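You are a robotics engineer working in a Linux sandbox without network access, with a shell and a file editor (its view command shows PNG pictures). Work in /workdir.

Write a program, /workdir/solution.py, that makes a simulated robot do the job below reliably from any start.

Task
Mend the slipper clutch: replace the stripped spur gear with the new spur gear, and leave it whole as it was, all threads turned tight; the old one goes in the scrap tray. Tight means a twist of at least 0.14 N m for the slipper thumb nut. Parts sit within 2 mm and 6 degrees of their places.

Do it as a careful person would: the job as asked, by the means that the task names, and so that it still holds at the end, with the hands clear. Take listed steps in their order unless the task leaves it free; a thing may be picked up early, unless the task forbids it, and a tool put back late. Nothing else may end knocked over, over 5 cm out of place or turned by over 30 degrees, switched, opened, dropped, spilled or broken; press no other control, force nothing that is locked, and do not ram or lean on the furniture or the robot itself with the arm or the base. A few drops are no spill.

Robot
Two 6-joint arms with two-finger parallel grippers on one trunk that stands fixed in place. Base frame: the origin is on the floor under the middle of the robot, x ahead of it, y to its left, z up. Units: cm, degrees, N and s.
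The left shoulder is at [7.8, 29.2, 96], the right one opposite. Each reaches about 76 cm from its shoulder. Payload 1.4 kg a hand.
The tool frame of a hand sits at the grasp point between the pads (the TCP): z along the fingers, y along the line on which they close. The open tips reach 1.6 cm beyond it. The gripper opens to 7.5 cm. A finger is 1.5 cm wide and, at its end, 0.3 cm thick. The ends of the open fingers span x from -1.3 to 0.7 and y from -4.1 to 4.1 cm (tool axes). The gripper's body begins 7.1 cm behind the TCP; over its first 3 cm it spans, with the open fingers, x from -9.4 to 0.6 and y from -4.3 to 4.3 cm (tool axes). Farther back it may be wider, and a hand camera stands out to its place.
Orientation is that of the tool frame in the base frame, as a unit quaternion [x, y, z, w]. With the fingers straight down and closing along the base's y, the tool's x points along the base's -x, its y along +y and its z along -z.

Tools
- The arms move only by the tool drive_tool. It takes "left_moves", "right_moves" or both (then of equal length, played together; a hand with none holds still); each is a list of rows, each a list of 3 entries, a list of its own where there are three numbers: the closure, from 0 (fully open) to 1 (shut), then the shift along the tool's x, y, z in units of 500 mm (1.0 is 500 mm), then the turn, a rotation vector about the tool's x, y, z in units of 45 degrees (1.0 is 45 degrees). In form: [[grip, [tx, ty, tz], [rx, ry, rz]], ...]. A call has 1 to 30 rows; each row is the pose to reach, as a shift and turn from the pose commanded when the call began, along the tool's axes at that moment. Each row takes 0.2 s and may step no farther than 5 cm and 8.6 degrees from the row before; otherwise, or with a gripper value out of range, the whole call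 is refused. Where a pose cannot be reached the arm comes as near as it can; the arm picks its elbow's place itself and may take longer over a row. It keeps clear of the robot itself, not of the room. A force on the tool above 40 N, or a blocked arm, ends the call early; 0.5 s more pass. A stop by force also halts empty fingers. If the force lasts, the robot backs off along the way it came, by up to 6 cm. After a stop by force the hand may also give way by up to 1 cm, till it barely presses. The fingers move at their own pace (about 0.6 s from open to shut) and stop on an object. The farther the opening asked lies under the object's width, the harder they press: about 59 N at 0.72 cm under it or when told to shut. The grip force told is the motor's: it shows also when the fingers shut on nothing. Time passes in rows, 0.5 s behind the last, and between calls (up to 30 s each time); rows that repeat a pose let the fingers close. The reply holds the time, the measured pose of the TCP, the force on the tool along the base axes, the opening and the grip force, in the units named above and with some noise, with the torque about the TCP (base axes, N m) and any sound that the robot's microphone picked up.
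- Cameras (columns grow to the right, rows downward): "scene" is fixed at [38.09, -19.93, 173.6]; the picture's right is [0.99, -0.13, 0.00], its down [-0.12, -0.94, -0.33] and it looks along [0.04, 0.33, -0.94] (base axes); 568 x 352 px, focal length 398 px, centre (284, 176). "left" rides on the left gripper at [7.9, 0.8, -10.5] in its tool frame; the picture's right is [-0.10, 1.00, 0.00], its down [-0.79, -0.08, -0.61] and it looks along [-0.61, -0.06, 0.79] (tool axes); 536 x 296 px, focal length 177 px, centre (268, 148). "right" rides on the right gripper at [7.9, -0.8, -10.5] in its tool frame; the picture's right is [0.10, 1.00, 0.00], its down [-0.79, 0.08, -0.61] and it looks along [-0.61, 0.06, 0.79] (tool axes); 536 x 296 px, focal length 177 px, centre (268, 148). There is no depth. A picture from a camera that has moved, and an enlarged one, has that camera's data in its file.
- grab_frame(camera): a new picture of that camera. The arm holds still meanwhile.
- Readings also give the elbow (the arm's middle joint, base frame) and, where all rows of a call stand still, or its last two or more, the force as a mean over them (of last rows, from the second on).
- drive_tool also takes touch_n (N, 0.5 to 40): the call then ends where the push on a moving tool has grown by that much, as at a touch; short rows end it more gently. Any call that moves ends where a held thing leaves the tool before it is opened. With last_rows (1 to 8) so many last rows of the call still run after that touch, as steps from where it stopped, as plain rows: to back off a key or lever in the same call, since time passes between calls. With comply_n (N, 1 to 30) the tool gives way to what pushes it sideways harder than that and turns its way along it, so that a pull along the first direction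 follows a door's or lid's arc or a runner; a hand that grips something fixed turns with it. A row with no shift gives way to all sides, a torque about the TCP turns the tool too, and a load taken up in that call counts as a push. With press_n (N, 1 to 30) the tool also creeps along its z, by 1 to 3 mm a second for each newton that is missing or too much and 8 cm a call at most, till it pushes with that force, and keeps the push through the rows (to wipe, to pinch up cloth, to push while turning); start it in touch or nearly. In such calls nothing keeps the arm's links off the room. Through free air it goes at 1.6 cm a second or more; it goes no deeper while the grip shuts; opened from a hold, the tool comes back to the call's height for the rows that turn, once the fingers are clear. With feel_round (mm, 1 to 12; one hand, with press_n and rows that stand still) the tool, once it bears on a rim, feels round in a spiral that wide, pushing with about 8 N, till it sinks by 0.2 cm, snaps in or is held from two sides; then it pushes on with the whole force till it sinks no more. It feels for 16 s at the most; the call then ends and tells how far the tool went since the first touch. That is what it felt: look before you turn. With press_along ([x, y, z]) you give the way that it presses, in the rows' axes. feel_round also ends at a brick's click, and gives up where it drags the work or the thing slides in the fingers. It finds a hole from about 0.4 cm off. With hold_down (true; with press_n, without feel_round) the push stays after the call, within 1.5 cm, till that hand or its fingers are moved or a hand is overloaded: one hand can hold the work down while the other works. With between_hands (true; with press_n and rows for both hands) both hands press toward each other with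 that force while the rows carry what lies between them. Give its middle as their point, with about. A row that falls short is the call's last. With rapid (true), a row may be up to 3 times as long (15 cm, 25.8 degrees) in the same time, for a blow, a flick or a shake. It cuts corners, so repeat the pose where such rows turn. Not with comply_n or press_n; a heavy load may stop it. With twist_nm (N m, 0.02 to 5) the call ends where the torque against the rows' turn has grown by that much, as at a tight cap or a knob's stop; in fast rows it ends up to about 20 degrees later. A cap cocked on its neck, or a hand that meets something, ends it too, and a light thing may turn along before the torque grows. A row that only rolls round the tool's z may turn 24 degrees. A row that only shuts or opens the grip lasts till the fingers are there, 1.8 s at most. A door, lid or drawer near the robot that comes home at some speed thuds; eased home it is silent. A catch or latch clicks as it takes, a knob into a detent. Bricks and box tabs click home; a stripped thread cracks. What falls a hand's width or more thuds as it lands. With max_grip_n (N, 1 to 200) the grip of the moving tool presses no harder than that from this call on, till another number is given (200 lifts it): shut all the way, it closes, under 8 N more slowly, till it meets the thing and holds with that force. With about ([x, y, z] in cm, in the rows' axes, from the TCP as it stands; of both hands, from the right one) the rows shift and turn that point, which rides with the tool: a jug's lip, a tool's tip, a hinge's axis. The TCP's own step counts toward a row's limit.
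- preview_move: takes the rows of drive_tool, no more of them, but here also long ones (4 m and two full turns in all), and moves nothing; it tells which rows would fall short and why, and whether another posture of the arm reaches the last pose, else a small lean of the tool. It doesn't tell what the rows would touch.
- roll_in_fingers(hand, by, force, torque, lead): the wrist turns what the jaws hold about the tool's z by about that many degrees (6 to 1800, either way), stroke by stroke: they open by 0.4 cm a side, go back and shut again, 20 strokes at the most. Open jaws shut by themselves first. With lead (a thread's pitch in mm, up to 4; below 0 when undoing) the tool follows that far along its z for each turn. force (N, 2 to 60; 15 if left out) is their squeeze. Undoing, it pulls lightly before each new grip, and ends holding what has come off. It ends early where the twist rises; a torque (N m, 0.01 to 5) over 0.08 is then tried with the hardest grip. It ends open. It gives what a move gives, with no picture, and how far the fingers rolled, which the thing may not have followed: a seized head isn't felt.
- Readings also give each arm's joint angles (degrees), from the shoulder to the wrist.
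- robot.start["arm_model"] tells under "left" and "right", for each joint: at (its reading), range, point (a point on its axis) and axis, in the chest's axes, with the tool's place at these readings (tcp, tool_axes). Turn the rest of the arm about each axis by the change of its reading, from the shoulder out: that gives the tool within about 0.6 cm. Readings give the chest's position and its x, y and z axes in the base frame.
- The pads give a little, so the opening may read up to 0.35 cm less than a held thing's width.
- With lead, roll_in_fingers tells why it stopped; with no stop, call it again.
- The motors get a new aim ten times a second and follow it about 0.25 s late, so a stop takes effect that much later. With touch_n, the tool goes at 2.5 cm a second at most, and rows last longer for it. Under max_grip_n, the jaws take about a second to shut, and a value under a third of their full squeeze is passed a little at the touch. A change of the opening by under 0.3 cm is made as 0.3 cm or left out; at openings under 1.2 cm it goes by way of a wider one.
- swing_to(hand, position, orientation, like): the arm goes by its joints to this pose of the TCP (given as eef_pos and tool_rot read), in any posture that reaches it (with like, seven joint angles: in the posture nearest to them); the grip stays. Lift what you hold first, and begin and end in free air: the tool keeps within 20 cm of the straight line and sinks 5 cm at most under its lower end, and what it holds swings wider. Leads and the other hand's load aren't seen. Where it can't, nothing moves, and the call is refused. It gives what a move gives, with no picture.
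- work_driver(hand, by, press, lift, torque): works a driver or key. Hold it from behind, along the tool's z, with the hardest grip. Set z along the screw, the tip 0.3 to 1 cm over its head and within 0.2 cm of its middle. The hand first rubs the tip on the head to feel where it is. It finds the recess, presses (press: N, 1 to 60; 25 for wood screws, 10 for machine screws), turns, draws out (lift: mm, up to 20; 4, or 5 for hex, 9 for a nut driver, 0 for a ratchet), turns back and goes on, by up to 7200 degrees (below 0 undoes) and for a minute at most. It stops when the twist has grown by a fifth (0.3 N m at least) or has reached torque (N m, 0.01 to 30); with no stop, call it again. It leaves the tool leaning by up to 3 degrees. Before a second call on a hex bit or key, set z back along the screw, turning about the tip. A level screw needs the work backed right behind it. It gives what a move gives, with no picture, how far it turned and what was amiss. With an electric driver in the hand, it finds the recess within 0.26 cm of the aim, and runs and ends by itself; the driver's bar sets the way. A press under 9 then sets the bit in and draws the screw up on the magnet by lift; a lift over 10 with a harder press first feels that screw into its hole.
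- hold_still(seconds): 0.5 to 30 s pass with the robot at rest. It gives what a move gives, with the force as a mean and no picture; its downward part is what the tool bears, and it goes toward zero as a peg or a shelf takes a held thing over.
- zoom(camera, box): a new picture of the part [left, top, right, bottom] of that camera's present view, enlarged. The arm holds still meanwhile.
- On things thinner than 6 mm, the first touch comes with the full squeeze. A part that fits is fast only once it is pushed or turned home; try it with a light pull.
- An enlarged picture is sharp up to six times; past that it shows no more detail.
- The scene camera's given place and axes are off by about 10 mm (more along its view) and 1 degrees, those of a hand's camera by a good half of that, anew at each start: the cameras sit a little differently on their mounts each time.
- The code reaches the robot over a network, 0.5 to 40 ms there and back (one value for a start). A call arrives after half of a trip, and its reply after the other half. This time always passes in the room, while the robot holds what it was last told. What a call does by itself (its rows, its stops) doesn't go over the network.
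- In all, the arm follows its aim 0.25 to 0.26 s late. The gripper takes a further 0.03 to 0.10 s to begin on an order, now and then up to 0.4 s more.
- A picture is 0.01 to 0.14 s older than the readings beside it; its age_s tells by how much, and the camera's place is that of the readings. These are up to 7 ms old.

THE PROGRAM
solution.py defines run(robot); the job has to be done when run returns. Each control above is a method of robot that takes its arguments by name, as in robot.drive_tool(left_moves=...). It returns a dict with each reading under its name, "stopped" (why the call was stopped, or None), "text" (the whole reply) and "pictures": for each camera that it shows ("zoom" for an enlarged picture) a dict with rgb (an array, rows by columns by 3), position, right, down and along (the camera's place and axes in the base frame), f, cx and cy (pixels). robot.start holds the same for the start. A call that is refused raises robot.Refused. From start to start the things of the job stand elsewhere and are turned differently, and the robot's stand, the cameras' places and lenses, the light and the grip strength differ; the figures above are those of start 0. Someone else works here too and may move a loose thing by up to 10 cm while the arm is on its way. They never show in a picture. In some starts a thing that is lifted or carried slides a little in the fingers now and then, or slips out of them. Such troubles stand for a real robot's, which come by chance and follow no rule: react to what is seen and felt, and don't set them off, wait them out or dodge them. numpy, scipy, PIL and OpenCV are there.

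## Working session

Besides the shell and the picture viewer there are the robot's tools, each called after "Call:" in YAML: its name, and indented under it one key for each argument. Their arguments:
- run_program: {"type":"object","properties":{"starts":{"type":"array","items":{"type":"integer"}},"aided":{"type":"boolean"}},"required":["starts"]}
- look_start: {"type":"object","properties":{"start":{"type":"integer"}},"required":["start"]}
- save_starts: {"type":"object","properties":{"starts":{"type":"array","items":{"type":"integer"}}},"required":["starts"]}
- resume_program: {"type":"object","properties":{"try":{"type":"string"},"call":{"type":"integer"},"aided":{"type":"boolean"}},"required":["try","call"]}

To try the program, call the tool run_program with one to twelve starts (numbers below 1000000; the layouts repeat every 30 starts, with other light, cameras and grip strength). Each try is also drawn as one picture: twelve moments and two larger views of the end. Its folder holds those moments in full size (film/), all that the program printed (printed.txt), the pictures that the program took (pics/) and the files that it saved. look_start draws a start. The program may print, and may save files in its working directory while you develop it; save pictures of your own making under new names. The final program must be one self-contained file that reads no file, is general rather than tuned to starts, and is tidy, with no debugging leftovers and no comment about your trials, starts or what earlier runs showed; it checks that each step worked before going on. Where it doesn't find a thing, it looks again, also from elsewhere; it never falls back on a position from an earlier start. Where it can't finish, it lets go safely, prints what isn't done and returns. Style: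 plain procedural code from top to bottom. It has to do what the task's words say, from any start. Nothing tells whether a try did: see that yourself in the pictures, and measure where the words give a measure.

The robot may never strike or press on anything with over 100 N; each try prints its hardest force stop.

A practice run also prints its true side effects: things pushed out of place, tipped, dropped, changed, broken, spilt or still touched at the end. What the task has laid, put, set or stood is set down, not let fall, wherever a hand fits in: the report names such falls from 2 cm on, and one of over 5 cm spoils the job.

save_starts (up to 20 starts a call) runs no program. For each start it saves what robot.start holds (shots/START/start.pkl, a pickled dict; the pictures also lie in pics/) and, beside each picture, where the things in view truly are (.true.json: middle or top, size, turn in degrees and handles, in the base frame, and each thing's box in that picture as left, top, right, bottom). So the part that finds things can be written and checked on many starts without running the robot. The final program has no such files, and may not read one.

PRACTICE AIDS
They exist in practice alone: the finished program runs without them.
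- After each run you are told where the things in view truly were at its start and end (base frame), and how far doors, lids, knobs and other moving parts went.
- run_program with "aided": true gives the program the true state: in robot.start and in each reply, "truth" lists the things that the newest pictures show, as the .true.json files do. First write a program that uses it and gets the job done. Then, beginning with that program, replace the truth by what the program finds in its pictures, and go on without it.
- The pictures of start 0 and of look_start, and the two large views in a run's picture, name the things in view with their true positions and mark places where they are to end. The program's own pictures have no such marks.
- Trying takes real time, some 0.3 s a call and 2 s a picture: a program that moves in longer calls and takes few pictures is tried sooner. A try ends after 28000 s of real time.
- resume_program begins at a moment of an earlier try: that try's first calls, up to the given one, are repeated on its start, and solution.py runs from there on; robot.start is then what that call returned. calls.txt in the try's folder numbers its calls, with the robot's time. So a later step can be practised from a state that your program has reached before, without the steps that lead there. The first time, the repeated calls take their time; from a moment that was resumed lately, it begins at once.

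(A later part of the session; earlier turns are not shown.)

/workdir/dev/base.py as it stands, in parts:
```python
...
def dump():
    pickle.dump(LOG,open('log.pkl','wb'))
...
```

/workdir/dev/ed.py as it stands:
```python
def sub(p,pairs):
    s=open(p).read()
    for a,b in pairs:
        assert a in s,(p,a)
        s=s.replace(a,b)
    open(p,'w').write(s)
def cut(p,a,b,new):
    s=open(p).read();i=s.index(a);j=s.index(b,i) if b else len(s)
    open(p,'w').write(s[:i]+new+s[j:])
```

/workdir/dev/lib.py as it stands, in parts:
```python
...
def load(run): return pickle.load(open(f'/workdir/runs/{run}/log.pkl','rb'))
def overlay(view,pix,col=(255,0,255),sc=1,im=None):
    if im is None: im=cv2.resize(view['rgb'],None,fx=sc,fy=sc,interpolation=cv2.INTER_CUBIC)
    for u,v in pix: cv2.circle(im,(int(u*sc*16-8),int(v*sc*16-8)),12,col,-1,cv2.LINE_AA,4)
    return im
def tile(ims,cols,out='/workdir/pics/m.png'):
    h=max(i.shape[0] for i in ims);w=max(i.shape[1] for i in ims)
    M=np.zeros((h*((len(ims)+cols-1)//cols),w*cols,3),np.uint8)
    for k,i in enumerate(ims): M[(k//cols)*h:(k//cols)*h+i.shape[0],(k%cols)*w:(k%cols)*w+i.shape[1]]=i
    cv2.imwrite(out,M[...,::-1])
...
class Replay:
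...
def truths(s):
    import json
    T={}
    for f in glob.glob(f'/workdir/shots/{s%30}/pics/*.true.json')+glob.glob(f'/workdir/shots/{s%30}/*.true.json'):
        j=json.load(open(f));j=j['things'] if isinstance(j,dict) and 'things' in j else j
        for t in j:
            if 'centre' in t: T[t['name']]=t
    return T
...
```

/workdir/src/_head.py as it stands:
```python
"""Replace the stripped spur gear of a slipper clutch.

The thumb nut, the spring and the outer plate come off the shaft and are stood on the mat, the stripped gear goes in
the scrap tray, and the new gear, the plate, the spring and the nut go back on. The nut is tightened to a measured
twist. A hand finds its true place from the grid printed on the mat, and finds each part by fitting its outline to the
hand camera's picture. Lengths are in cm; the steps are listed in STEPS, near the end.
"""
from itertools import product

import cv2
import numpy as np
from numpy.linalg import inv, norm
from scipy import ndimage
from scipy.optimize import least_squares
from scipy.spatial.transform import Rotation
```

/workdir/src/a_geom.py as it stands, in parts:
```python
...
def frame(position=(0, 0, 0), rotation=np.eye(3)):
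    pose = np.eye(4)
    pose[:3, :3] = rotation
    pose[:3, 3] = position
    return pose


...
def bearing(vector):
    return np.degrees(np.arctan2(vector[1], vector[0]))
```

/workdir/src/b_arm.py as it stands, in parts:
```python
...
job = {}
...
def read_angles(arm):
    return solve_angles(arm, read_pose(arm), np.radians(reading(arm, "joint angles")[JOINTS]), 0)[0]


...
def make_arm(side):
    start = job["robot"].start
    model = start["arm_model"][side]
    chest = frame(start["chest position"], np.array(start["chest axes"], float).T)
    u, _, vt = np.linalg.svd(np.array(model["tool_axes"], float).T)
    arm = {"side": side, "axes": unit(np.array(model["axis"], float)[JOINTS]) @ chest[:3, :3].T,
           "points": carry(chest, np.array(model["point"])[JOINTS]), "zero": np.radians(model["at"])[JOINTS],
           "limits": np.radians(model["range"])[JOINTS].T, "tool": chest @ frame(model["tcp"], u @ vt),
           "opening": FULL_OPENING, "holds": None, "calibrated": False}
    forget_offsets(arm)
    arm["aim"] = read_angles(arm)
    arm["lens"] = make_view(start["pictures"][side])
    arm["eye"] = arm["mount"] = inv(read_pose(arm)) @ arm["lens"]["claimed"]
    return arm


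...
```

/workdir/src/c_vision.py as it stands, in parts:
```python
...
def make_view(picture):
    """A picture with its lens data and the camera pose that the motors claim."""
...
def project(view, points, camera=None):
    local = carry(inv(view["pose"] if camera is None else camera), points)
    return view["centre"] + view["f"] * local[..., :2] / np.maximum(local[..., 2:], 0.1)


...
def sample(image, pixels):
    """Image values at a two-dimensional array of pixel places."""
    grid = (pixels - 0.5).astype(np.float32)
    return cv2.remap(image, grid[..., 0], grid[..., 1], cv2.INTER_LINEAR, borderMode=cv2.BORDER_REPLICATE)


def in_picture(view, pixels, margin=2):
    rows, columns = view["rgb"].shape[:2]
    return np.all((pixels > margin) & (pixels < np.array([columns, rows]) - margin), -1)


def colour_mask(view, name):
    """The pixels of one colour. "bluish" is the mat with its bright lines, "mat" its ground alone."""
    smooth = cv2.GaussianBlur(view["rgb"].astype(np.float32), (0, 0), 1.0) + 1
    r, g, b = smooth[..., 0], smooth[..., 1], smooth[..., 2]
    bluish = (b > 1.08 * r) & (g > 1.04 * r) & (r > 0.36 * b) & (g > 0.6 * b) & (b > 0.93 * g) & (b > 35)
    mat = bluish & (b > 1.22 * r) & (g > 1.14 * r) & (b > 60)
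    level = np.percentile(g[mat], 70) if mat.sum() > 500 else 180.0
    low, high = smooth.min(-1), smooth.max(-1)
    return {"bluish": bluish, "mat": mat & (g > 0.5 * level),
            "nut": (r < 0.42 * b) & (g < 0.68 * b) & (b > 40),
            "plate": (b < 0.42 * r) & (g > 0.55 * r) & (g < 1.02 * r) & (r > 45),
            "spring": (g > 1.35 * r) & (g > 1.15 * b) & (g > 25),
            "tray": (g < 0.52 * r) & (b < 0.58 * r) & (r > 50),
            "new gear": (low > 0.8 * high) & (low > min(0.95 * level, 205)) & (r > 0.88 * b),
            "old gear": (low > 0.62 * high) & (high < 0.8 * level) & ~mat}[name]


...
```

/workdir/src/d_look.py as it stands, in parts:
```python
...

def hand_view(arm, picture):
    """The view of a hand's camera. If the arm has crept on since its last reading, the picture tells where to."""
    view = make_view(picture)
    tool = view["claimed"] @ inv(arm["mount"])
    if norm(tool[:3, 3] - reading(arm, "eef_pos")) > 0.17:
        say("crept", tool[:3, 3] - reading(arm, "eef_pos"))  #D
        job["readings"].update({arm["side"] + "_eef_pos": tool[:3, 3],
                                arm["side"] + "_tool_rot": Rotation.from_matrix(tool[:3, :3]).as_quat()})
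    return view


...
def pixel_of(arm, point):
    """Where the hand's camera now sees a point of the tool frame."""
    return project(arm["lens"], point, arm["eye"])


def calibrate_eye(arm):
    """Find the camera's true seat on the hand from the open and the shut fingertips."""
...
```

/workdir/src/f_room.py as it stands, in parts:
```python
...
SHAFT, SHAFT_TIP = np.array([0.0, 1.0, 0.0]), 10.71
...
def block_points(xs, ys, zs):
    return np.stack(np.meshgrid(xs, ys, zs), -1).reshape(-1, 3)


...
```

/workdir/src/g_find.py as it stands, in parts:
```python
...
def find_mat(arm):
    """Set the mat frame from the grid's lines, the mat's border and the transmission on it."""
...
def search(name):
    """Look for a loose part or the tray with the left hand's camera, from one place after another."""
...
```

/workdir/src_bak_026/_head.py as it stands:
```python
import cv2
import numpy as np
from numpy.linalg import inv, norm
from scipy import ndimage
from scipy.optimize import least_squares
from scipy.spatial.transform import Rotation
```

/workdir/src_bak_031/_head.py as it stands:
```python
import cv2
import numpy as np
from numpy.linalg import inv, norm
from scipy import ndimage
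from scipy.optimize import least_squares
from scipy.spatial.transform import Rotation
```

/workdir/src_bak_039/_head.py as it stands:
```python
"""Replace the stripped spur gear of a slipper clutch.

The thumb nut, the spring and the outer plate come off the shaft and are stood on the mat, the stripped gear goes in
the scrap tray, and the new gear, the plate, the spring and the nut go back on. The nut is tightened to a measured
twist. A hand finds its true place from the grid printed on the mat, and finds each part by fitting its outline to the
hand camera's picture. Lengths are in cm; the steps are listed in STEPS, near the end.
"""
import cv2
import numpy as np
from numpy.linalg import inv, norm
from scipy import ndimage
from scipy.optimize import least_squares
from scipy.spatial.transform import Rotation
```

```bash
cd /workdir && cat src/i_clutch.py; cat dev/stub.py; cat dev/sheet.py
```

```text
# ---------------------------------------------------------------- work on the shaft
# job["stack"] holds the parts on the shaft, from below, with their heights; job["shaft"] is the foot of its axis.

SEATING_TWIST, LEAST_TWIST, AIMED_TWIST = 0.17, 0.18, 0.27
SPINNING_GRIP, FULL_GRIP = 24, 200
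DEGREES_PER_CM = 3600
WRIST = np.array([0, 0, 0, 1, 1, 0])


def seat(name):
    """The pose of a part on the shaft: where it is, or else where it comes to rest."""
    return frame(job["shaft"] + [0, 0, job["stack"].get(name, LOOSE_NUT_SEAT if name == "nut" else SEATS[name])])


def stacked(without=None):
    return [("shaft", frame(job["shaft"]))] + [(name, seat(name)) for name in job["stack"] if name != without]


def shaft_view(arm, height):
    locate(arm)
    distance = norm(job["shaft"] + [0, 0, height] - carry(true_pose(arm), arm["eye"][:3, 3]))
    return close_view(arm, job["shaft"] + [0, 0, height], np.clip(distance / 4.2, 2, 6))


def fit_on_shaft(arm, view, name, height):
    """Where the shaft, or a part that is taken to be at this height on it, shows in a view, or None."""
    others = [thing for thing in stacked() if thing[0] != name]
    others += [(arm["holds"][0], held_part(arm))] if arm["holds"] else []
    pose, share = fit_resting(view, name, job["shaft"] + [0, 0, height], 40, others)
    say("on shaft", name, pose[:3, 3], round(share, 2), truth(name))  #D
    return pose[:3, 3] if share > 0.33 else None


def find_shaft(arm, view, doubted=None):
    """Measure where the shaft stands, by itself or by a wide part that is known to be on it."""
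    for name in ("plate", "new gear", "old gear", "shaft"):
        if name == "shaft" or name in job["stack"] and name != doubted:
            place = fit_on_shaft(arm, view, name, job["stack"].get(name, 0))
            if place is not None and norm(place[:2] - job["shaft"][:2]) < 1.5:
                job["shaft"] = place * [1, 1, 0]
                return
    raise RuntimeError("the shaft is not where it was")


def check_stack(arm, name):
    """Look whether, and how high, a part sits on the shaft. Notes its height and returns it, or None."""
    view, expected = shaft_view(arm, 8.8), seat(name)[2, 3]
    job["stack"][name] = expected
    find_shaft(arm, view, name)
    eye = view["pose"][:3, 3]
    for height in (expected, SEATS[name], THREAD_FOOT):
        place = fit_on_shaft(arm, view, name, height)
        if place is not None:
            sight = place - eye
            place = eye + sight * np.dot((job["shaft"] - eye)[:2], sight[:2]) / np.dot(sight[:2], sight[:2])
            say("height", name, round(place[2] - expected, 2), round(norm((place - job["shaft"])[:2]), 2))  #D
            if norm((place - job["shaft"])[:2]) < 0.2 and abs(place[2] - height) < 0.5:
                levels = (height, SEATS[name], place[2])
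                job["stack"][name] = next(level for level in levels if abs(level - place[2]) < 0.2)
                return job["stack"][name]
    del job["stack"][name]
    job["missing"] = name
    return None


def over_shaft(tool):
    """A tool pose at the shaft, raised until the fingertips are well over its end."""
    return raised(tool, SHAFT_TIP + 1.8 - carry(tool, [0, 0, 1.6])[2])


def shaft_grip(arm, name, tilts):
    """The tool's pose in the frame of a part on the shaft. There is room under a gear's rim for a deeper grip."""
    tools = [raised(tool, -0.4 if "gear" in name else 0) for tool in grips(arm, name, seat(name), tilts)]
    tool = first_usable(arm, tools, [WIDTHS[name], OPENINGS[name]], ["clutch"], lift=SHAFT_TIP + 1.8 - SEATS[name])
    if tool is None:
        raise RuntimeError("the left hand cannot get at the %s" % name)
    return inv(seat(name)) @ tool


def lift_off(arm):
    """Draw the held part up over the shaft's end."""
    name = arm["holds"][0]
    rise(arm, SHAFT_TIP + 1.2 - held_part(arm)[2, 3], 0.6)
    del job["stack"][name]
    check_hold(arm)


def take_off(name, tilts=(15, 22, 30)):
    """Lift the topmost part off the shaft."""
    arm = take_turn("left")
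    grip = shaft_grip(arm, name, tilts)
    set_fingers(arm, OPENINGS[name])
    travel(arm, over_shaft(seat(name) @ grip))
    if check_stack(arm, name) is None:
        raise RuntimeError("the %s is not on the shaft" % name)
    approach(arm, seat(name) @ grip, 1.5, 0.2)
    close_on(arm, name, seat(name), stacked(name))
    lift_off(arm)


def lowering_angles(arm, goal):
    """Joint angles that bring the held part's foot to this point by the shoulder and the wrist alone."""
    angles, foot, moving = read_angles(arm), arm["holds"][1][:3, 3], [1, 3, 4]
    for _ in range(3):
        here = carry(true_pose(arm, angles), foot)
        slopes = [(carry(true_pose(arm, angles + 1e-3 * axis), foot) - here) / 1e-3 for axis in np.eye(6)[moving]]
        angles[moving] += np.linalg.solve(np.transpose(slopes), goal - here)
    return angles


def line_up(arm, goal):
    """Trim the wrist, run-up by run-up, until the shoulder alone will lower the held part onto this point."""
    lead, seen = FRICTION.copy(), False
    for _ in range(20):
        wanted = lowering_angles(arm, goal)
        off = WRIST * np.abs(wanted - read_angles(arm)) > 0.0032
        say("line", (wanted - read_angles(arm))[3:5] * 18, seen)  #D
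        if off.any():
            aim = np.where(off, wanted + lead - DROOP, arm["aim"])
            back = aim - off * (2 * FRICTION + 0.016)
            check_stop(arm, send(arm, [back, back, aim, aim]))
            lead += 0.3 * off * (wanted - read_angles(arm))
        elif seen:
            return True
        else:
            locate(arm)
        seen = not off.any()
    return False


def plunge(arm, goal, depth):
    """Lower the held part by the shoulder alone; no other joint can then slip and lead it astray."""
    resting = np.where(WRIST, read_angles(arm) - DROOP, arm["aim"])
    low = resting.copy()
    low[1] = lowering_angles(arm, goal - [0, 0, depth])[1] + FRICTION[1] - DROOP[1]
    check_stop(arm, send(arm, np.linspace(resting, low, 6)))


def rub(arm, goal):
    """Circle the wrist a little, so that a bore that rests on the shaft's rim finds its way."""
    middle = np.where(WRIST, lowering_angles(arm, goal) - DROOP, arm["aim"])
    aims = [middle + (FRICTION + 0.002 * (1 + angle / np.pi)) * [0, 0, 0, np.cos(angle), np.sin(angle), 0]
            for angle in np.arange(24) * np.pi / 4]
    check_stop(arm, send(arm, aims + [middle]))


def has_entered(arm):
    name = arm["holds"][0]
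    locate(arm)
    check_hold(arm)
    say("plunge", held_part(arm)[:3, 3] - job["shaft"] - [0, 0, SHAFT_TIP], reading(arm, "wrist_force"), truth(name))  #D
    return held_part(arm)[2, 3] < SHAFT_TIP - min(0.3, 0.55 * (SHAFT_TIP - seat(name)[2, 3]))


def slide_down(arm, tool):
    """Lower the held part along the shaft to this tool pose, rubbing it loose if it catches on the way."""
    name = arm["holds"][0]
    job["stack"][name] = seat(name)[2, 3]
    for depth, slack in ((0.15, 0.12), (0.3, 0.12), (0.4, 0.3), (0.5, 0.3)):
        if true_pose(arm)[2, 3] > tool[2, 3] + slack:
            if depth > 0.3:
                locate(arm)
                rub(arm, job["shaft"] + [0, 0, held_part(arm)[2, 3]])
                say("unjam", held_part(arm)[:3, 3], truth(name))  #D
            move(arm, raised(tool, -depth), 0.4)
    relax(arm)


def shaft_placing(arm):
    """How the held part is best turned on the shaft, or None if it sits too badly in the hand."""
    name, hold = arm["holds"]
    tool = first_usable(arm, placings(arm, arm["holds"], seat(name)[:3, 3]), [WIDTHS[name], OPENINGS[name]],
                        ["clutch"], lift=SHAFT_TIP + 2.6 - SEATS[name])
    return None if tool is None else (tool @ hold)[:3, :3]


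def put_on(arm):
    """Bring the held part's bore over the shaft's end and slide it down to its seat; the fingers keep hold."""
    name = arm["holds"][0]

    def tool_at(height):
        return frame(job["shaft"] + [0, 0, height], upright) @ inv(arm["holds"][1])

    for _ in range(4):
        upright, hold = shaft_placing(arm), arm["holds"][1]
        if upright is None:
            break
        travel(arm, tool_at(SHAFT_TIP + 2.6))
        view = shaft_view(arm, 9.5)
        check_hold(arm)
        find_shaft(arm, view)
        if norm(gap(arm["holds"][1], hold)[3:]) > 0.1 and lean_of(held_part(arm)) > 5:
            continue
        move(arm, tool_at(SHAFT_TIP + 0.55), 0.45)
        relax(arm)
        locate(arm)
        mouth = job["shaft"] + yaw_matrix(outward(arm, job["shaft"])) @ [-0.02, 0, SHAFT_TIP - 0.05]
        if not line_up(arm, mouth):
            continue
        plunge(arm, mouth, 0.7)
        entered = has_entered(arm)
        if not entered:
            rub(arm, mouth)
        if entered or has_entered(arm):
            slide_down(arm, tool_at(seat(name)[2, 3]))
            say("seated", name, held_part(arm)[:3, 3], truth(name), truth("trans"))  #D
            return
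        rise(arm, 1.5, 0.6)
    park(arm)
    raise RuntimeError("the %s does not go on the shaft as it is held" % name)


# ---------------------------------------------------------------- turning the nut

def plan_strokes(arm):
    """The headings between which the hand can swing about the shaft, and its tilt."""
    middle = outward(arm, job["shaft"])
    for half, tilt in ((72, 15), (72, 20), (60, 15), (60, 22), (48, 25), (36, 25)):
        tools = [seat("nut") @ grip_pose("nut", middle + swing, tilt) for swing in np.linspace(-half, half, 7)]
        way = tools + [over_shaft(tools[0]), over_shaft(tools[-1])]
        if reaches(arm, way) and clearance(arm, way, OPENINGS["nut"], ["clutch"]) > 0.8 and body_allows(arm, tools):
            return middle - half, middle + half, tilt
    raise RuntimeError("the left hand cannot swing about the nut")


def heading_of(arm):
    return wrap(bearing(true_pose(arm)[:, 1]) - 90, 360)


def swing(arm, centre, end, tilt, step=7.5, **options):
    """Swing the hand about the nut's axis to this heading, shifting to this centre on the way."""
    start, begin = true_pose(arm), heading_of(arm)
    offset = start[:3, 3] - (frame(centre) @ grip_pose("nut", begin, tilt))[:3, 3]
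    shares = np.cumsum([0.5] + [1] * int(abs(end - begin) / step) + [0.5])
    poses = [frame(centre + offset * (1 - share)) @ grip_pose("nut", begin + share * (end - begin), tilt)
             for share in shares / shares[-1]]
    stopped = drive(arm, joint_path(arm, poses), **options)
    return heading_of(arm) - begin, stopped


def nut_centre(arm, tilt):
    """The point of the nut's axis about which the hand now stands."""
    return true_pose(arm)[:3, 3] - grip_pose("nut", heading_of(arm), tilt)[:3, 3]


def swing_back(arm, height, end, tilt, trim):
    """Swing the open fingers back for the next stroke; the trim learns by how much they miss."""
    centre = job["shaft"] + [0, 0, height]
    set_fingers(arm, OPENINGS["nut"])
    swing(arm, centre + trim, end, tilt)
    miss = centre - nut_centre(arm, tilt)
    trim[:] = np.clip(trim + 0.6 * miss, -0.6, 0.6)
    say("back", miss, truth("nut"), truth("trans"))  #D


def grip_nut(arm, force):
    set_fingers(arm, 0, max_grip_n=force)
    if abs(finger_gap(arm) - WIDTHS["nut"]) > 0.3:
        raise RuntimeError("the fingers missed the nut")


def stroke(arm, end, tilt, press, **options):
    """Turn the gripped nut to this heading, following its thread."""
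    height = nut_centre(arm, tilt)[2] + (end - heading_of(arm)) / DEGREES_PER_CM - press
    return swing(arm, job["shaft"] + [0, 0, height], end, tilt, **options)


def come_to_nut(arm, heading, tilt):
    grip = grip_pose("nut", heading, tilt)
    set_fingers(arm, OPENINGS["nut"])
    travel(arm, over_shaft(seat("nut") @ grip))
    if check_stack(arm, "nut") is None:
        raise RuntimeError("the nut is not on the shaft")
    approach(arm, raised(seat("nut") @ grip, -0.1), 1.5, 0.25)


def comes_off(arm):
    """Pull lightly at the held nut. Tells whether it rises and leaves the plate behind; if not, lets it down again."""
    find_shaft(arm, shaft_view(arm, 8.8))
    start, place = true_pose(arm), job["shaft"]
    move(arm, raised(start, 0.8), 0.4)
    find_shaft(arm, shaft_view(arm, 8.8))
    risen, dragged = true_pose(arm)[2, 3] - start[2, 3], norm(job["shaft"] - place)
    say("pull", round(risen, 2), round(dragged, 2), reading(arm, "wrist_force"), truth("nut"), truth("trans"))  #D
    if risen > 0.25 and dragged < 0.4 * risen:
        return True
    job["shaft"] = place
    move(arm, raised(start, -0.15), 0.4)
    return False


def undo_nut():
    """Turn the nut anticlockwise, stroke by stroke, and lift it off without letting go once it is loose."""
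    arm = take_turn("left")
    first, last, tilt = plan_strokes(arm)
    come_to_nut(arm, first, tilt)
    trim, force = np.zeros(3), FULL_GRIP
    while job["stack"]["nut"] < LAST_THREAD - 0.003:
        grip_nut(arm, force)
        end = min(last, first + (LAST_THREAD - job["stack"]["nut"]) * DEGREES_PER_CM)
        job["stack"]["nut"] += stroke(arm, end, tilt, 0.05)[0] / DEGREES_PER_CM
        force = SPINNING_GRIP
        swing_back(arm, job["stack"]["nut"] - 0.15, first, tilt, trim)
    for _ in range(12):
        grip_nut(arm, CARRYING_GRIP)
        angle, _ = stroke(arm, last, tilt, 0.05)
        job["stack"]["nut"] = min(job["stack"]["nut"] + angle / DEGREES_PER_CM, LOOSE_NUT_SEAT)
        close_on(arm, "nut", seat("nut"), stacked("nut"))
        if comes_off(arm):
            lift_off(arm)
            return
        arm["holds"] = None
        swing_back(arm, job["stack"]["nut"] - 0.15, first, tilt, trim)
    raise RuntimeError("the nut does not come off")


def tighten(arm, end, tilt, idle):
    """Turn the gripped nut on in small steps while its twist grows. Returns the highest twist that was felt."""
    twists, highest = [0.0] * 4, 0.0
    for _ in range(45):
        if highest >= AIMED_TWIST or np.mean(twists[-4:]) < highest - 0.1 or heading_of(arm) < end + 4:
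            break
        stroke(arm, heading_of(arm) - 4, tilt, 0.05)
        twists.append(reading(arm, "torque")[2] - idle)
        highest = max(highest, np.mean(twists[-4:]))
    say("tighten", round(idle, 2), np.array(twists[4:]), truth("nut"), truth("trans"))  #D
    return highest


def screw_down(arm):
    """Turn the nut clockwise until it bears on the spring, then tighten it to a measured twist."""
    first, last, tilt = plan_strokes(arm)
    if not arm["holds"]:
        come_to_nut(arm, last, tilt)
    arm["holds"] = None
    trim, idles, bears, twist = np.zeros(3), [0.06], False, 0
    turned = DEGREES_PER_CM * (LOOSE_NUT_SEAT - job["stack"]["nut"])
    for _ in range(int(3600 / (last - first))):
        if bears:
            grip_nut(arm, FULL_GRIP)
            twist = tighten(arm, first, tilt, np.median(idles))
            bears = twist > LEAST_TWIST / 2
            if twist > LEAST_TWIST:
                break
        else:
            grip_nut(arm, SPINNING_GRIP if turned < 1500 else CARRYING_GRIP)
            angle, stopped = stroke(arm, first, tilt, 0.2 if turned < 700 else 0.05, twist_nm=SEATING_TWIST)
            say("stroke", round(turned - angle), bool(stopped), reading(arm, "torque")[2], truth("nut"))  #D
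            turned, bears = turned - angle, stopped or turned > 2600
            idles += [] if stopped else [reading(arm, "torque")[2]]
        job["stack"]["nut"] = max(LOOSE_NUT_SEAT - turned / DEGREES_PER_CM, SEATS["nut"])
        swing_back(arm, job["stack"]["nut"] - 0.1, last, tilt, trim)
    set_fingers(arm, OPENINGS["nut"])
    move(arm, over_shaft(true_pose(arm)), 1.0)
    job["stack"]["nut"] = SEATS["nut"]
    if check_stack(arm, "nut") != SEATS["nut"] or twist <= LEAST_TWIST:
        raise RuntimeError("the nut is not tight on its seat")
    print("The nut holds against a twist of %.2f N m." % twist)
exec(open('/workdir/dev/lib.py').read())
def restore(run):
    job.clear();job.update(loadjob(run))
    class R:
        Refused=RuntimeError
        def preview_move(s,**k): return {'text':''}
    job['robot']=R()
import sys,glob
from PIL import Image,ImageDraw
d=sys.argv[1]; ids=sys.argv[3:]
fs=[]
for i in ids:
    fs+=sorted(glob.glob(f'{d}/pics/{int(i):03d}_*.png'))
W,H=536,296;c=3
S=Image.new('RGB',(W*c,H*((len(fs)+c-1)//c)))
for k,f in enumerate(fs):
    im=Image.open(f).convert('RGB').resize((W,H)); ImageDraw.Draw(im).text((4,4),f.split('/')[-1],fill=(255,255,0)); S.paste(im,(W*(k%c),H*(k//c)))
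S.save(sys.argv[2])
```

```bash
cd /workdir && python3 dev/sheet.py runs/045_start222 /tmp/s.png 0 8 9 15 16 17 24 25 && cat dev/lib.py
```

```text
import glob,pickle,sys,os
_src=''.join(open(f).read() for f in ['/workdir/src/_head.py']+sorted(glob.glob('/workdir/src/[a-z]_*.py')))
exec(compile(_src,'allsrc','exec'))
np.set_printoptions(precision=3,suppress=True,linewidth=220)
def load(run): return pickle.load(open(f'/workdir/runs/{run}/log.pkl','rb'))
def overlay(view,pix,col=(255,0,255),sc=1,im=None):
    if im is None: im=cv2.resize(view['rgb'],None,fx=sc,fy=sc,interpolation=cv2.INTER_CUBIC)
    for u,v in pix: cv2.circle(im,(int(u*sc*16-8),int(v*sc*16-8)),12,col,-1,cv2.LINE_AA,4)
    return im
def tile(ims,cols,out='/workdir/pics/m.png'):
    h=max(i.shape[0] for i in ims);w=max(i.shape[1] for i in ims)
    M=np.zeros((h*((len(ims)+cols-1)//cols),w*cols,3),np.uint8)
    for k,i in enumerate(ims): M[(k//cols)*h:(k//cols)*h+i.shape[0],(k%cols)*w:(k%cols)*w+i.shape[1]]=i
    cv2.imwrite(out,M[...,::-1])
def say(*a): print(*a)
def loadjob(run): return pickle.load(open(f'/workdir/runs/{run}/job.pkl','rb'))
class Replay:
    Refused=RuntimeError
    def __init__(s,L): s.L=L;s.i=0;s.start=L[0][2];LOG[:]=[L[0]]
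    def __getattr__(s,n):
        def f(**k):
            s.i+=1;assert s.L[s.i][0]==n,(s.i,n,s.L[s.i][0]);LOG.append(s.L[s.i]);return s.L[s.i][2]
        return f
LOG=[]
def truths(s):
    import json
    T={}
    for f in glob.glob(f'/workdir/shots/{s%30}/pics/*.true.json')+glob.glob(f'/workdir/shots/{s%30}/*.true.json'):
        j=json.load(open(f));j=j['things'] if isinstance(j,dict) and 'things' in j else j
        for t in j:
            if 'centre' in t: T[t['name']]=t
    return T
def truth(name): return ''
```

View /tmp/s.png

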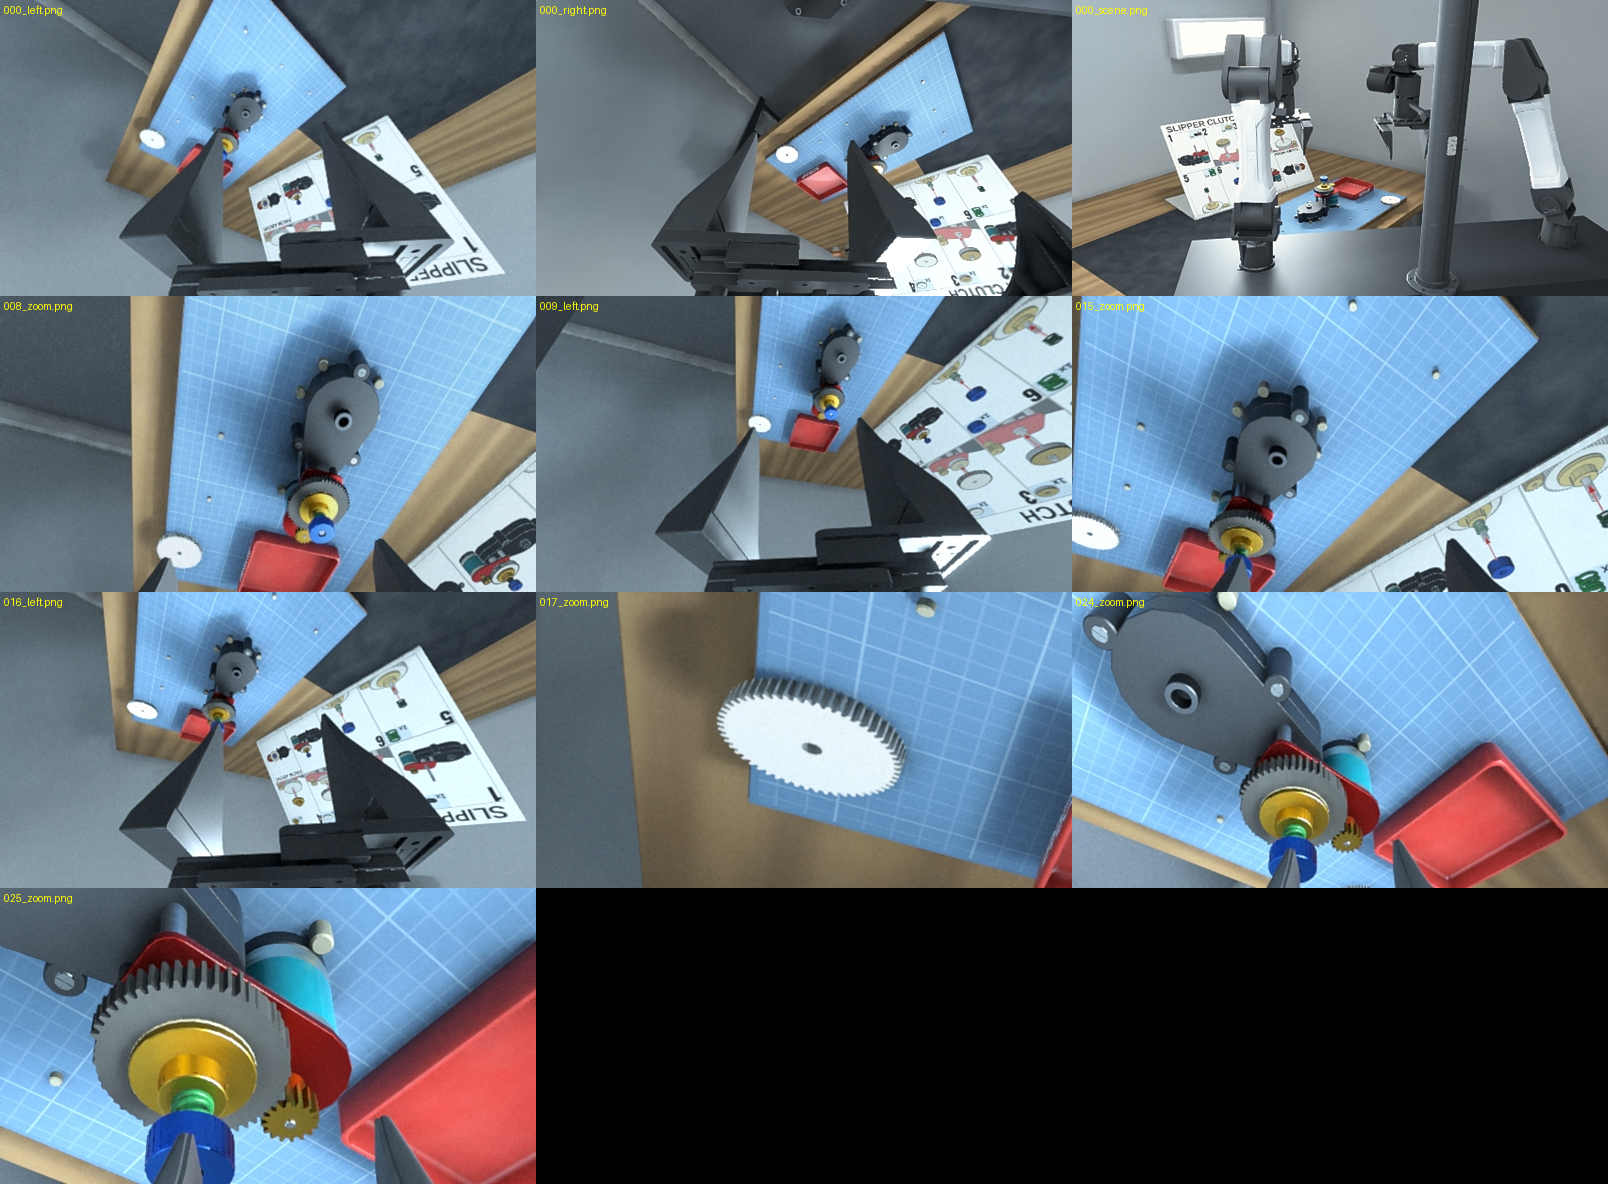

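```bash
cd /workdir && cat > /tmp/t.py <<'E'
exec(open('/workdir/dev/stub.py').read())
L=load('045_start222')
for i,l in enumerate(L[:12]): print(i,l[0], list(l[2].get('pictures',{}).keys()))
v=make_view(L[8][2]['pictures']['left']) if 'left' in L[8][2].get('pictures',{}) else None
ims=[v['rgb']]
for n in ('mat','bluish','nut','plate','tray'):
    im=v['rgb'].copy(); im[colour_mask(v,n)]=(255,0,255); ims.append(im)
tile(ims,3,'/tmp/m.png')
for p in [(100,200),(100,40),(240,80),(330,40),(450,100),(380,20)]: print(p, v['rgb'][p[1]-2:p[1]+3,p[0]-2:p[0]+3].reshape(-1,3).mean(0))
E
python3 /tmp/t.py
```

```text
0 start ['scene', 'right', 'left']
1 drive_tool []
2 drive_tool []
3 drive_tool []
4 zoom ['zoom']
5 drive_tool []
6 zoom ['zoom']
7 zoom ['zoom']
8 grab_frame ['left']
9 swing_to []
10 drive_tool []
11 preview_move []
(100, 200) [101.48 117.68 129.  ]
(100, 40) [60.28 70.36 77.76]
(240, 80) [114.64 168.92 220.16]
(330, 40) [113.48 164.44 211.72]
(450, 100) [194.92 221.52 240.36]
(380, 20) [129.24 186.52 239.44]
```

View /tmp/m.png

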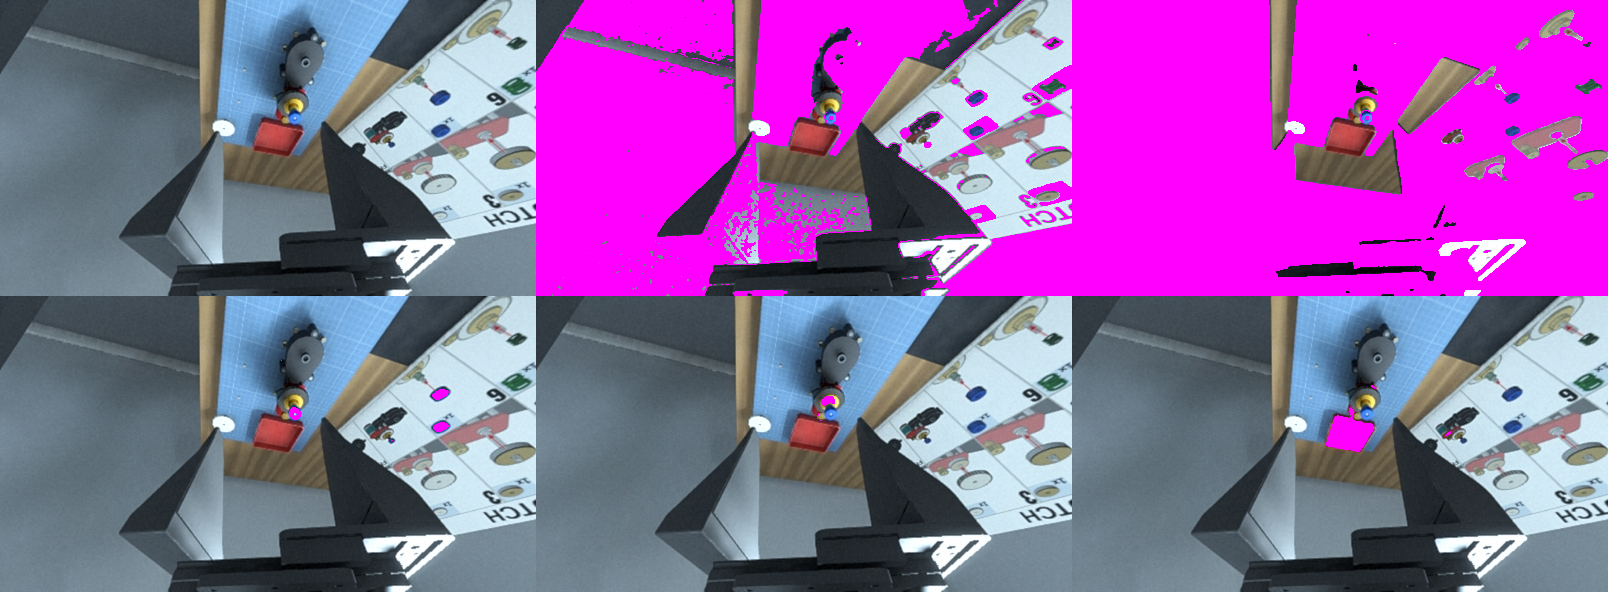

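```bash
cd /workdir && cat > /tmp/t.py <<'E'
exec(open('/workdir/dev/stub.py').read())
import re
seen={}
for f in sorted(glob.glob('runs/*/pics/000_left.png'))+sorted(glob.glob('shots/*/pics/*left.png')):
    s=int(re.search(r'(?:start|shots/)(\d+)',f).group(1))
    if s not in seen or 'shots' in f: seen[s]=f
rows=[]
for s,f in sorted(seen.items()):
  for side in ('left','right'):
    g=f.replace('left',side)
    if not os.path.exists(g): continue
    im=cv2.imread(g)[...,::-1].astype(float)
    body=im[262:294,200:400].reshape(-1,3); body=body[(body.max(1)<200)&(body.min(1)>8)]
    c=body.mean(0)
    sm=cv2.GaussianBlur(im,(0,0),1.5).reshape(-1,3)+1
    lr=np.log(sm[:,2]/sm[:,0]/(c[2]/c[0]))
    m=(lr>0.25)&(sm[:,1]>0.6*sm[:,2])&(sm[:,2]>90)&(sm[:,2]<250)
    mc=np.median(sm[m]/sm[m][:,1:2],0) if m.sum()>300 else np.full(3,np.nan)
    rows.append((s,side=='left',c[1],c[0]/c[1],c[2]/c[1],mc[0],mc[2],mc[0]/(c[0]/c[1]),mc[2]/(c[2]/c[1]),m.sum()))
R=np.array(rows,float);print(len(R))
print('pct of body g, r/g, b/g, mat r/g, b/g, balanced mat r/g b/g')
print(np.nanpercentile(R[:,2:9],[0,2,10,50,90,98,100],axis=0))
o=np.argsort(R[:,4]/R[:,3])
print(R[o[:6]]);print(R[o[-10:]])
print(R[R[:,0]==222])
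E
python3 /tmp/t.py
```

```text
176
pct of body g, r/g, b/g, mat r/g, b/g, balanced mat r/g b/g
[[40.21   0.848  0.894  0.695  1.067  0.761  1.13 ]
 [45.761  0.88   0.928  0.72   1.123  0.776  1.137]
 [50.283  0.92   0.956  0.742  1.143  0.786  1.156]
 [61.328  0.965  0.996  0.772  1.186  0.8    1.191]
 [74.597  1.007  1.051  0.801  1.233  0.815  1.22 ]
 [83.248  1.033  1.083  0.822  1.266  0.824  1.234]
 [89.739  1.074  1.103  0.831  1.287  0.829  1.255]]
[[   19.        0.       71.647     1.074     0.909     0.817     1.14      0.761     1.255  8784.   ]
 [   66.        0.       50.405     1.05      0.894     0.825     1.102     0.786     1.233 14894.   ]
 [   66.        1.       66.358     1.038     0.93      0.824     1.134     0.794     1.22  13533.   ]
 [   63.        1.       54.83      0.992     0.913     0.787     1.121     0.794     1.227 18793.   ]
 [   65.        0.       64.95      1.029     0.955     0.831     1.104     0.808     1.156  5523.   ]
 [   76.        1.       77.153     1.        0.93      0.822     1.067     0.822     1.147 18015.   ]]
[[   27.        1.       62.834     0.953     1.101     0.77      1.287     0.808     1.169  2163.   ]
 [   30.        0.       64.983     0.914     1.062     0.732     1.267     0.801     1.193 10817.   ]
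 [   72.        1.       62.648     0.906     1.065     0.733     1.244     0.809     1.168 13766.   ]
 [  222.        0.       63.563     0.899     1.065     0.739     1.209     0.822     1.136 11714.   ]
 [  210.        0.       54.274     0.865     1.035     0.706     1.203     0.816     1.163 11373.   ]
 [   12.        1.       49.076     0.893     1.083     0.722     1.272     0.809     1.174 14526.   ]
 [   14.        1.       80.637     0.885     1.083     0.719     1.262     0.812     1.166  9938.   ]
 [  217.        0.       60.441     0.848     1.06      0.695     1.243     0.819     1.172  1927.   ]
 [   77.        0.       53.259     0.875     1.103     0.725     1.246     0.829     1.13   7360.   ]
 [  222.        1.       55.88      0.853     1.103     0.703     1.265     0.825     1.147  9280.   ]]
[[  222.        1.       55.88      0.853     1.103     0.703     1.265     0.825     1.147  9280.   ]
 [  222.        0.       63.563     0.899     1.065     0.739     1.209     0.822     1.136 11714.   ]]
```

```bash
cd /workdir && cat > /tmp/t.py <<'E'
exec(open('/workdir/dev/stub.py').read())
import re
seen={}
for f in sorted(glob.glob('runs/*/log.pkl')):
    s=int(re.search(r'start(\d+)',f).group(1)); seen.setdefault(s,[]).append(f)
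D={}
for s,fs in sorted(seen.items()):
    for f in fs[::-1]:
        try: L=pickle.load(open(f,'rb'))
        except Exception as e: continue
        if len(L)>9 and L[0][2].get('t',0)==0 and [l[0] for l in L[1:9]]==['drive_tool']*3+['zoom','drive_tool','zoom','zoom','grab_frame']:
            D[s]=L[:9]; break
print(len(seen),len(D),sorted(D))
pickle.dump(D,open('/tmp/firsts.pkl','wb'))
E
python3 /tmp/t.py; du -sh runs; df -h /workdir | tail -1; cat dev/harness*.py 2>/dev/null | head -60; cat build.py
```

```text
80 80 [0, 1, 2, 3, 4, 5, 6, 7, 8, 9, 10, 11, 12, 13, 14, 15, 16, 17, 18, 19, 20, 21, 22, 23, 24, 25, 26, 27, 28, 30, 31, 32, 33, 34, 38, 39, 43, 48, 51, 52, 55, 60, 61, 62, 63, 64, 65, 66, 67, 70, 71, 72, 74, 75, 76, 77, 78, 79, 80, 83, 84, 85, 89, 96, 100, 104, 107, 108, 113, 210, 211, 217, 218, 219, 222, 224, 227, 231, 241, 248]
8.5G	runs
/dev/vda        252G   11G   71G  13% /

# ---- dev harness
import pickle
np.set_printoptions(precision=3,suppress=True,linewidth=220)
LOG=[]
NOTES=open('notes.txt','w')
def say(*a): print(f"[{len(LOG)-1}] t={job['readings'].get('t')}",*a,file=NOTES,flush=True)
class Rec:
    def __init__(s,robot):
        s.r=robot; s.start=robot.start; s.Refused=robot.Refused; LOG.append(('start',{},robot.start))
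    def __getattr__(s,n):
        def f(**k):
            r=getattr(s.r,n)(**k)
            LOG.append((n,k,r))
            return r
        return f
_run=run
def run(robot):
    import traceback
    try: _run(Rec(robot))
    except Exception:
        traceback.print_exc(file=NOTES); NOTES.flush(); print('EXC',traceback.format_exc()[-300:])
    pickle.dump(LOG,open('log.pkl','wb'))
    pickle.dump({k:v for k,v in job.items() if k!='robot'},open('job.pkl','wb'))
NAMES={'nut':'thumb nut','spring':'slipper spring','plate':'outer slipper','old gear':'stripped','new gear':'new spur','shaft':'inner slipper','trans':'transmission','tray':'scrap tray'}
def truth(name):
    T=[t for t in job['readings'].get('truth',[]) if 'centre' in t]
    B=[t for t in T if t['name']=='repair board']
    if B: job['tmat']=frame([*B[0]['centre'][:2],76.6],yaw_matrix(-45))
    for t in T:
        if NAMES[name] in t['name'] and 'tmat' in job: return f"<{name} {np.round(carry(inv(job['tmat']),t['centre']),2).tolist()} y{t['yaw']:.0f} t{t['tilt']:.0f}>"
    return ''
def proof(arm,tilt):
    out=[];h0=heading_of(arm);c=nut_centre(arm,tilt);t0=reading(arm,'torque')[2]
    for d in (1.0,2.0):
        drive(arm,joint_path(arm,[frame(c)@grip_pose('nut',h0-d,tilt)]*3));out.append((d,round(float(h0-heading_of(arm)),1),float(reading(arm,'torque')[2])))
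    return float(t0),out
import sys,glob,re
mode=sys.argv[1]
parts=['src/_head.py']+sorted(glob.glob('src/[a-z]_*.py'))
src=''.join(open(f).read()+('\n' if i else '') for i,f in enumerate(parts))
if mode=='final':
    src=''.join(l for l in src.splitlines(True) if not l.rstrip().endswith('#D')).rstrip()+'\n'
    src=re.sub(r'\n+(# -----)',r'\n\n\n\1',src)
    src=re.sub(r'\n{4,}','\n\n\n',src)
else:
    if mode!='dev': src+=open(mode).read()
    src+=open('dev/harness.py').read()
compile(src,'solution.py','exec')
open('solution.py','w').write(src)
print(len(src.splitlines()),'lines')
```

```bash
cd /workdir && cat > /tmp/t.py <<'E'
exec(open('/workdir/dev/stub.py').read())
D=pickle.load(open('/tmp/firsts.pkl','rb'))
rows=[];ims=[]
for s,L in sorted(D.items()):
    job.clear();job.update(robot=Replay(L),readings=dict(L[0][2]),mat=frame([0,0,76.6]))
    arm=make_arm('left');lens=arm['lens']
    out=[]
    for pts in (block_points(np.linspace(-3,0.4,12),np.linspace(-4,4,40),[-7.3]), block_points([0.6],np.linspace(-4,4,60),np.linspace(-7.2,-7.8,5))):
        pix=project(lens,pts,arm['eye']); ok=in_picture(lens,pix)
        c=sample(cv2.GaussianBlur(lens['rgb'].astype(np.float32),(0,0),2),pix[ok][None])[0]
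        out+=list(np.median(np.log(c/c[:,1:2]),0)[[0,2]])
        if len(ims)<4: ims.append(overlay(lens,pix[ok]))
    v=make_view(L[7][2]['pictures']['zoom'])
    sm=cv2.GaussianBlur(v['rgb'].astype(float),(0,0),1.5).reshape(-1,3)+1
    lr=np.log(sm[:,2]/sm[:,0])-(out[1]-out[0])
    m=(lr>0.3)&(sm[:,1]>0.6*sm[:,2])&(sm[:,2]>90)&(sm[:,2]<250)
    mc=np.median(np.log(sm[m]/sm[m][:,1:2]),0)[[0,2]] if m.sum()>300 else np.full(2,np.nan)
    rows.append([s]+out+list(mc)+[np.median(sm[m][:,1])])
R=np.array(rows)
print(np.nanpercentile(R[:,1:],[0,2,10,50,90,98,100],axis=0))
for a,b in ((1,5),(2,6),(3,5),(4,6)):
    ok=np.isfinite(R[:,b]);p=np.polyfit(R[ok,a],R[ok,b],1);print(a,b,p,np.std(R[ok,b]),np.std(R[ok,b]-np.polyval(p,R[ok,a])))
tile(ims,2,'/tmp/m.png')
E
python3 /tmp/t.py
```

```text
[[ -0.156  -0.092  -0.149  -0.095  -0.359   0.102 136.14 ]
 [ -0.12   -0.078  -0.115  -0.081  -0.337   0.127 144.327]
 [ -0.082  -0.046  -0.075  -0.048  -0.304   0.142 157.419]
 [ -0.039  -0.001  -0.035  -0.003  -0.273   0.179 178.674]
 [  0.006   0.061   0.01    0.052  -0.231   0.22  197.524]
 [  0.028   0.093   0.035   0.085  -0.205   0.248 205.264]
 [  0.044   0.098   0.048   0.095  -0.198   0.265 208.639]]
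1 5 [ 0.791 -0.239] 0.030490876764021586 0.008157093809034267
2 6 [0.742 0.18 ] 0.03226759380274455 0.011477034634050932
3 5 [ 0.796 -0.242] 0.030490876764021586 0.007908053348366665
4 6 [0.761 0.182] 0.03226759380274455 0.01171649617883165
```

View /tmp/m.png

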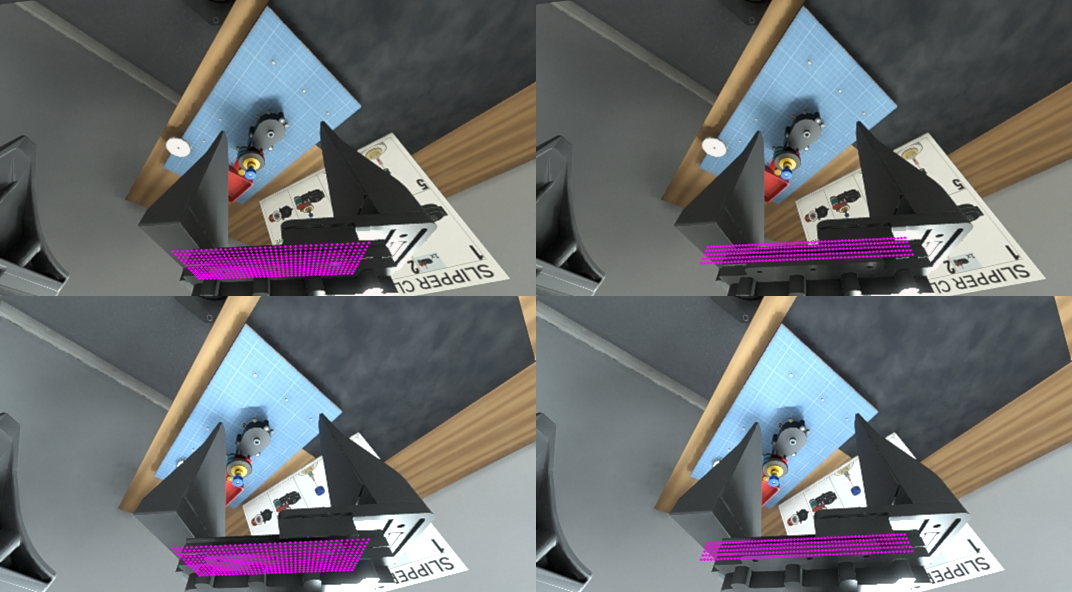

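```bash
cd /workdir && cp -r src src_bak_045 && cat > /tmp/e.py <<'E'
exec(open('/workdir/dev/ed.py').read())
sub('src/c_vision.py',[('''    smooth = cv2.GaussianBlur(view["rgb"].astype(np.float32), (0, 0), 1.0) + 1
''','''    smooth = cv2.GaussianBlur(view["rgb"].astype(np.float32), (0, 0), 1.0)
    smooth = smooth / view["cast"] ** (1 - (smooth / 255) ** 4) + 1
''')])
sub('src/d_look.py',[('''def hand_view(arm, picture):
    """The view of a hand's camera. If the arm has crept on since its last reading, the picture tells where to."""
    view = make_view(picture)
''','''def colour_cast(arm):
    """How a hand's camera tints the gripper's grey body."""
    body = pixel_of(arm, block_points(np.linspace(-3, 0, 12), np.linspace(-3.5, 3.5, 40), [-7.3]))
    colours = sample(cv2.GaussianBlur(arm["lens"]["rgb"].astype(np.float32), (0, 0), 2), body[None])[0] + 1
    return np.median(colours / colours[:, 1:2], 0)


def hand_view(arm, picture):
    """The view of a hand's camera. If the arm has crept on since its last reading, the picture tells where to."""
    view = dict(make_view(picture), cast=arm["cast"])
''')])
sub('src/b_arm.py',[('''@ arm["lens"]["claimed"]
    return arm''','''@ arm["lens"]["claimed"]
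    arm["cast"] = colour_cast(arm)
    return arm''')])
E
python3 /tmp/e.py && cat > dev/t_mat.py <<'E'
exec(open('/workdir/dev/stub.py').read())
from multiprocessing import Pool
D=pickle.load(open('/tmp/firsts.pkl','rb'))
def say(*a): pass
def one(a):
    s,bal=a
    L=D[s]
    job.clear();R=Replay(L);job.update(robot=R,readings=dict(L[0][2]),mat=frame([0,0,76.6]),lying={},shaft=SHAFT,stack={})
    arm=make_arm('left')
    if not bal: arm['cast']=np.ones(3,np.float32)
    R.i=2;job['readings'].update(L[2][2]);arm['aim']=read_angles(arm)
    calibrate_eye(arm)
    got=[]
    global match_board
    mb=MB
    def m(view,reach,yaws):
        r=[mb(view,reach,[y]) for y in yaws]; got.append(sorted(x[1] for x in r)); return max(r,key=lambda x:x[1])
    match_board=m
    try: ok=find_mat(arm)
    except Exception as e: return s,bal,0,0,0,0,0
    T=truths(s).get('repair board')
    off=norm(job['mat'][:2,3]-T['centre'][:2]) if T else -1
    return s,bal,ok,got[0][-1] if got else 0,got[0][-2] if got else 0,bearing(job['mat'][:,0]),off
MB=match_board
if __name__=='__main__':
    with Pool(os.cpu_count()) as p: R=np.array(p.map(one,[(s,b) for s in sorted(D) for b in (0,1)]),float)
    for b in (0,1):
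        r=R[R[:,1]==b];print('balance',b,'ok',r[:,2].sum(),'of',len(r));print(np.percentile(np.c_[r[:,3:],r[:,3]-r[:,4]],[0,2,10,50,90,100],axis=0))
        print(r[np.argsort(r[:,3])[:6]])
E
time python3 dev/t_mat.py; nproc
```

```text
balance 0 ok 80.0 of 80
[[  0.351   0.279 -48.816   0.943   0.007]
 [  0.371   0.298 -48.452   1.496   0.017]
 [  0.396   0.322 -46.917   1.711   0.058]
 [  0.568   0.368 -44.255   2.598   0.174]
 [  0.642   0.437 -40.998   3.426   0.237]
 [  0.676   0.47  131.754   5.055   0.279]]
[[222.      0.      1.      0.351   0.316 131.754   3.362]
 [217.      0.      1.      0.359   0.342 -42.836   2.688]
 [ 32.      0.      1.      0.379   0.372 -40.146   3.482]
 [ 22.      0.      1.      0.379   0.305 -43.38    2.231]
 [  7.      0.      1.      0.383   0.367 -42.873   2.293]
 [ 62.      0.      1.      0.391   0.32  -40.678   2.882]]
balance 1 ok 80.0 of 80
[[  0.359   0.279 -48.736   0.944   0.007]
 [  0.365   0.294 -48.238   1.46    0.022]
 [  0.407   0.327 -46.539   1.723   0.066]
 [  0.557   0.368 -44.078   2.57    0.167]
 [  0.624   0.434 -41.104   3.36    0.219]
 [  0.648   0.465 -39.41    5.072   0.267]]
[[217.      1.      1.      0.359   0.331 -42.834   2.689]
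 [ 52.      1.      1.      0.359   0.279 -43.299   2.962]
 [ 62.      1.      1.      0.368   0.327 -39.961   3.336]
 [  2.      1.      1.      0.372   0.358 -40.146   3.313]
 [ 22.      1.      1.      0.375   0.297 -43.295   2.076]
 [ 32.      1.      1.      0.379   0.372 -40.132   3.487]]
2
real	1m30.183s
user	2m44.536s
sys	0m9.114s
```

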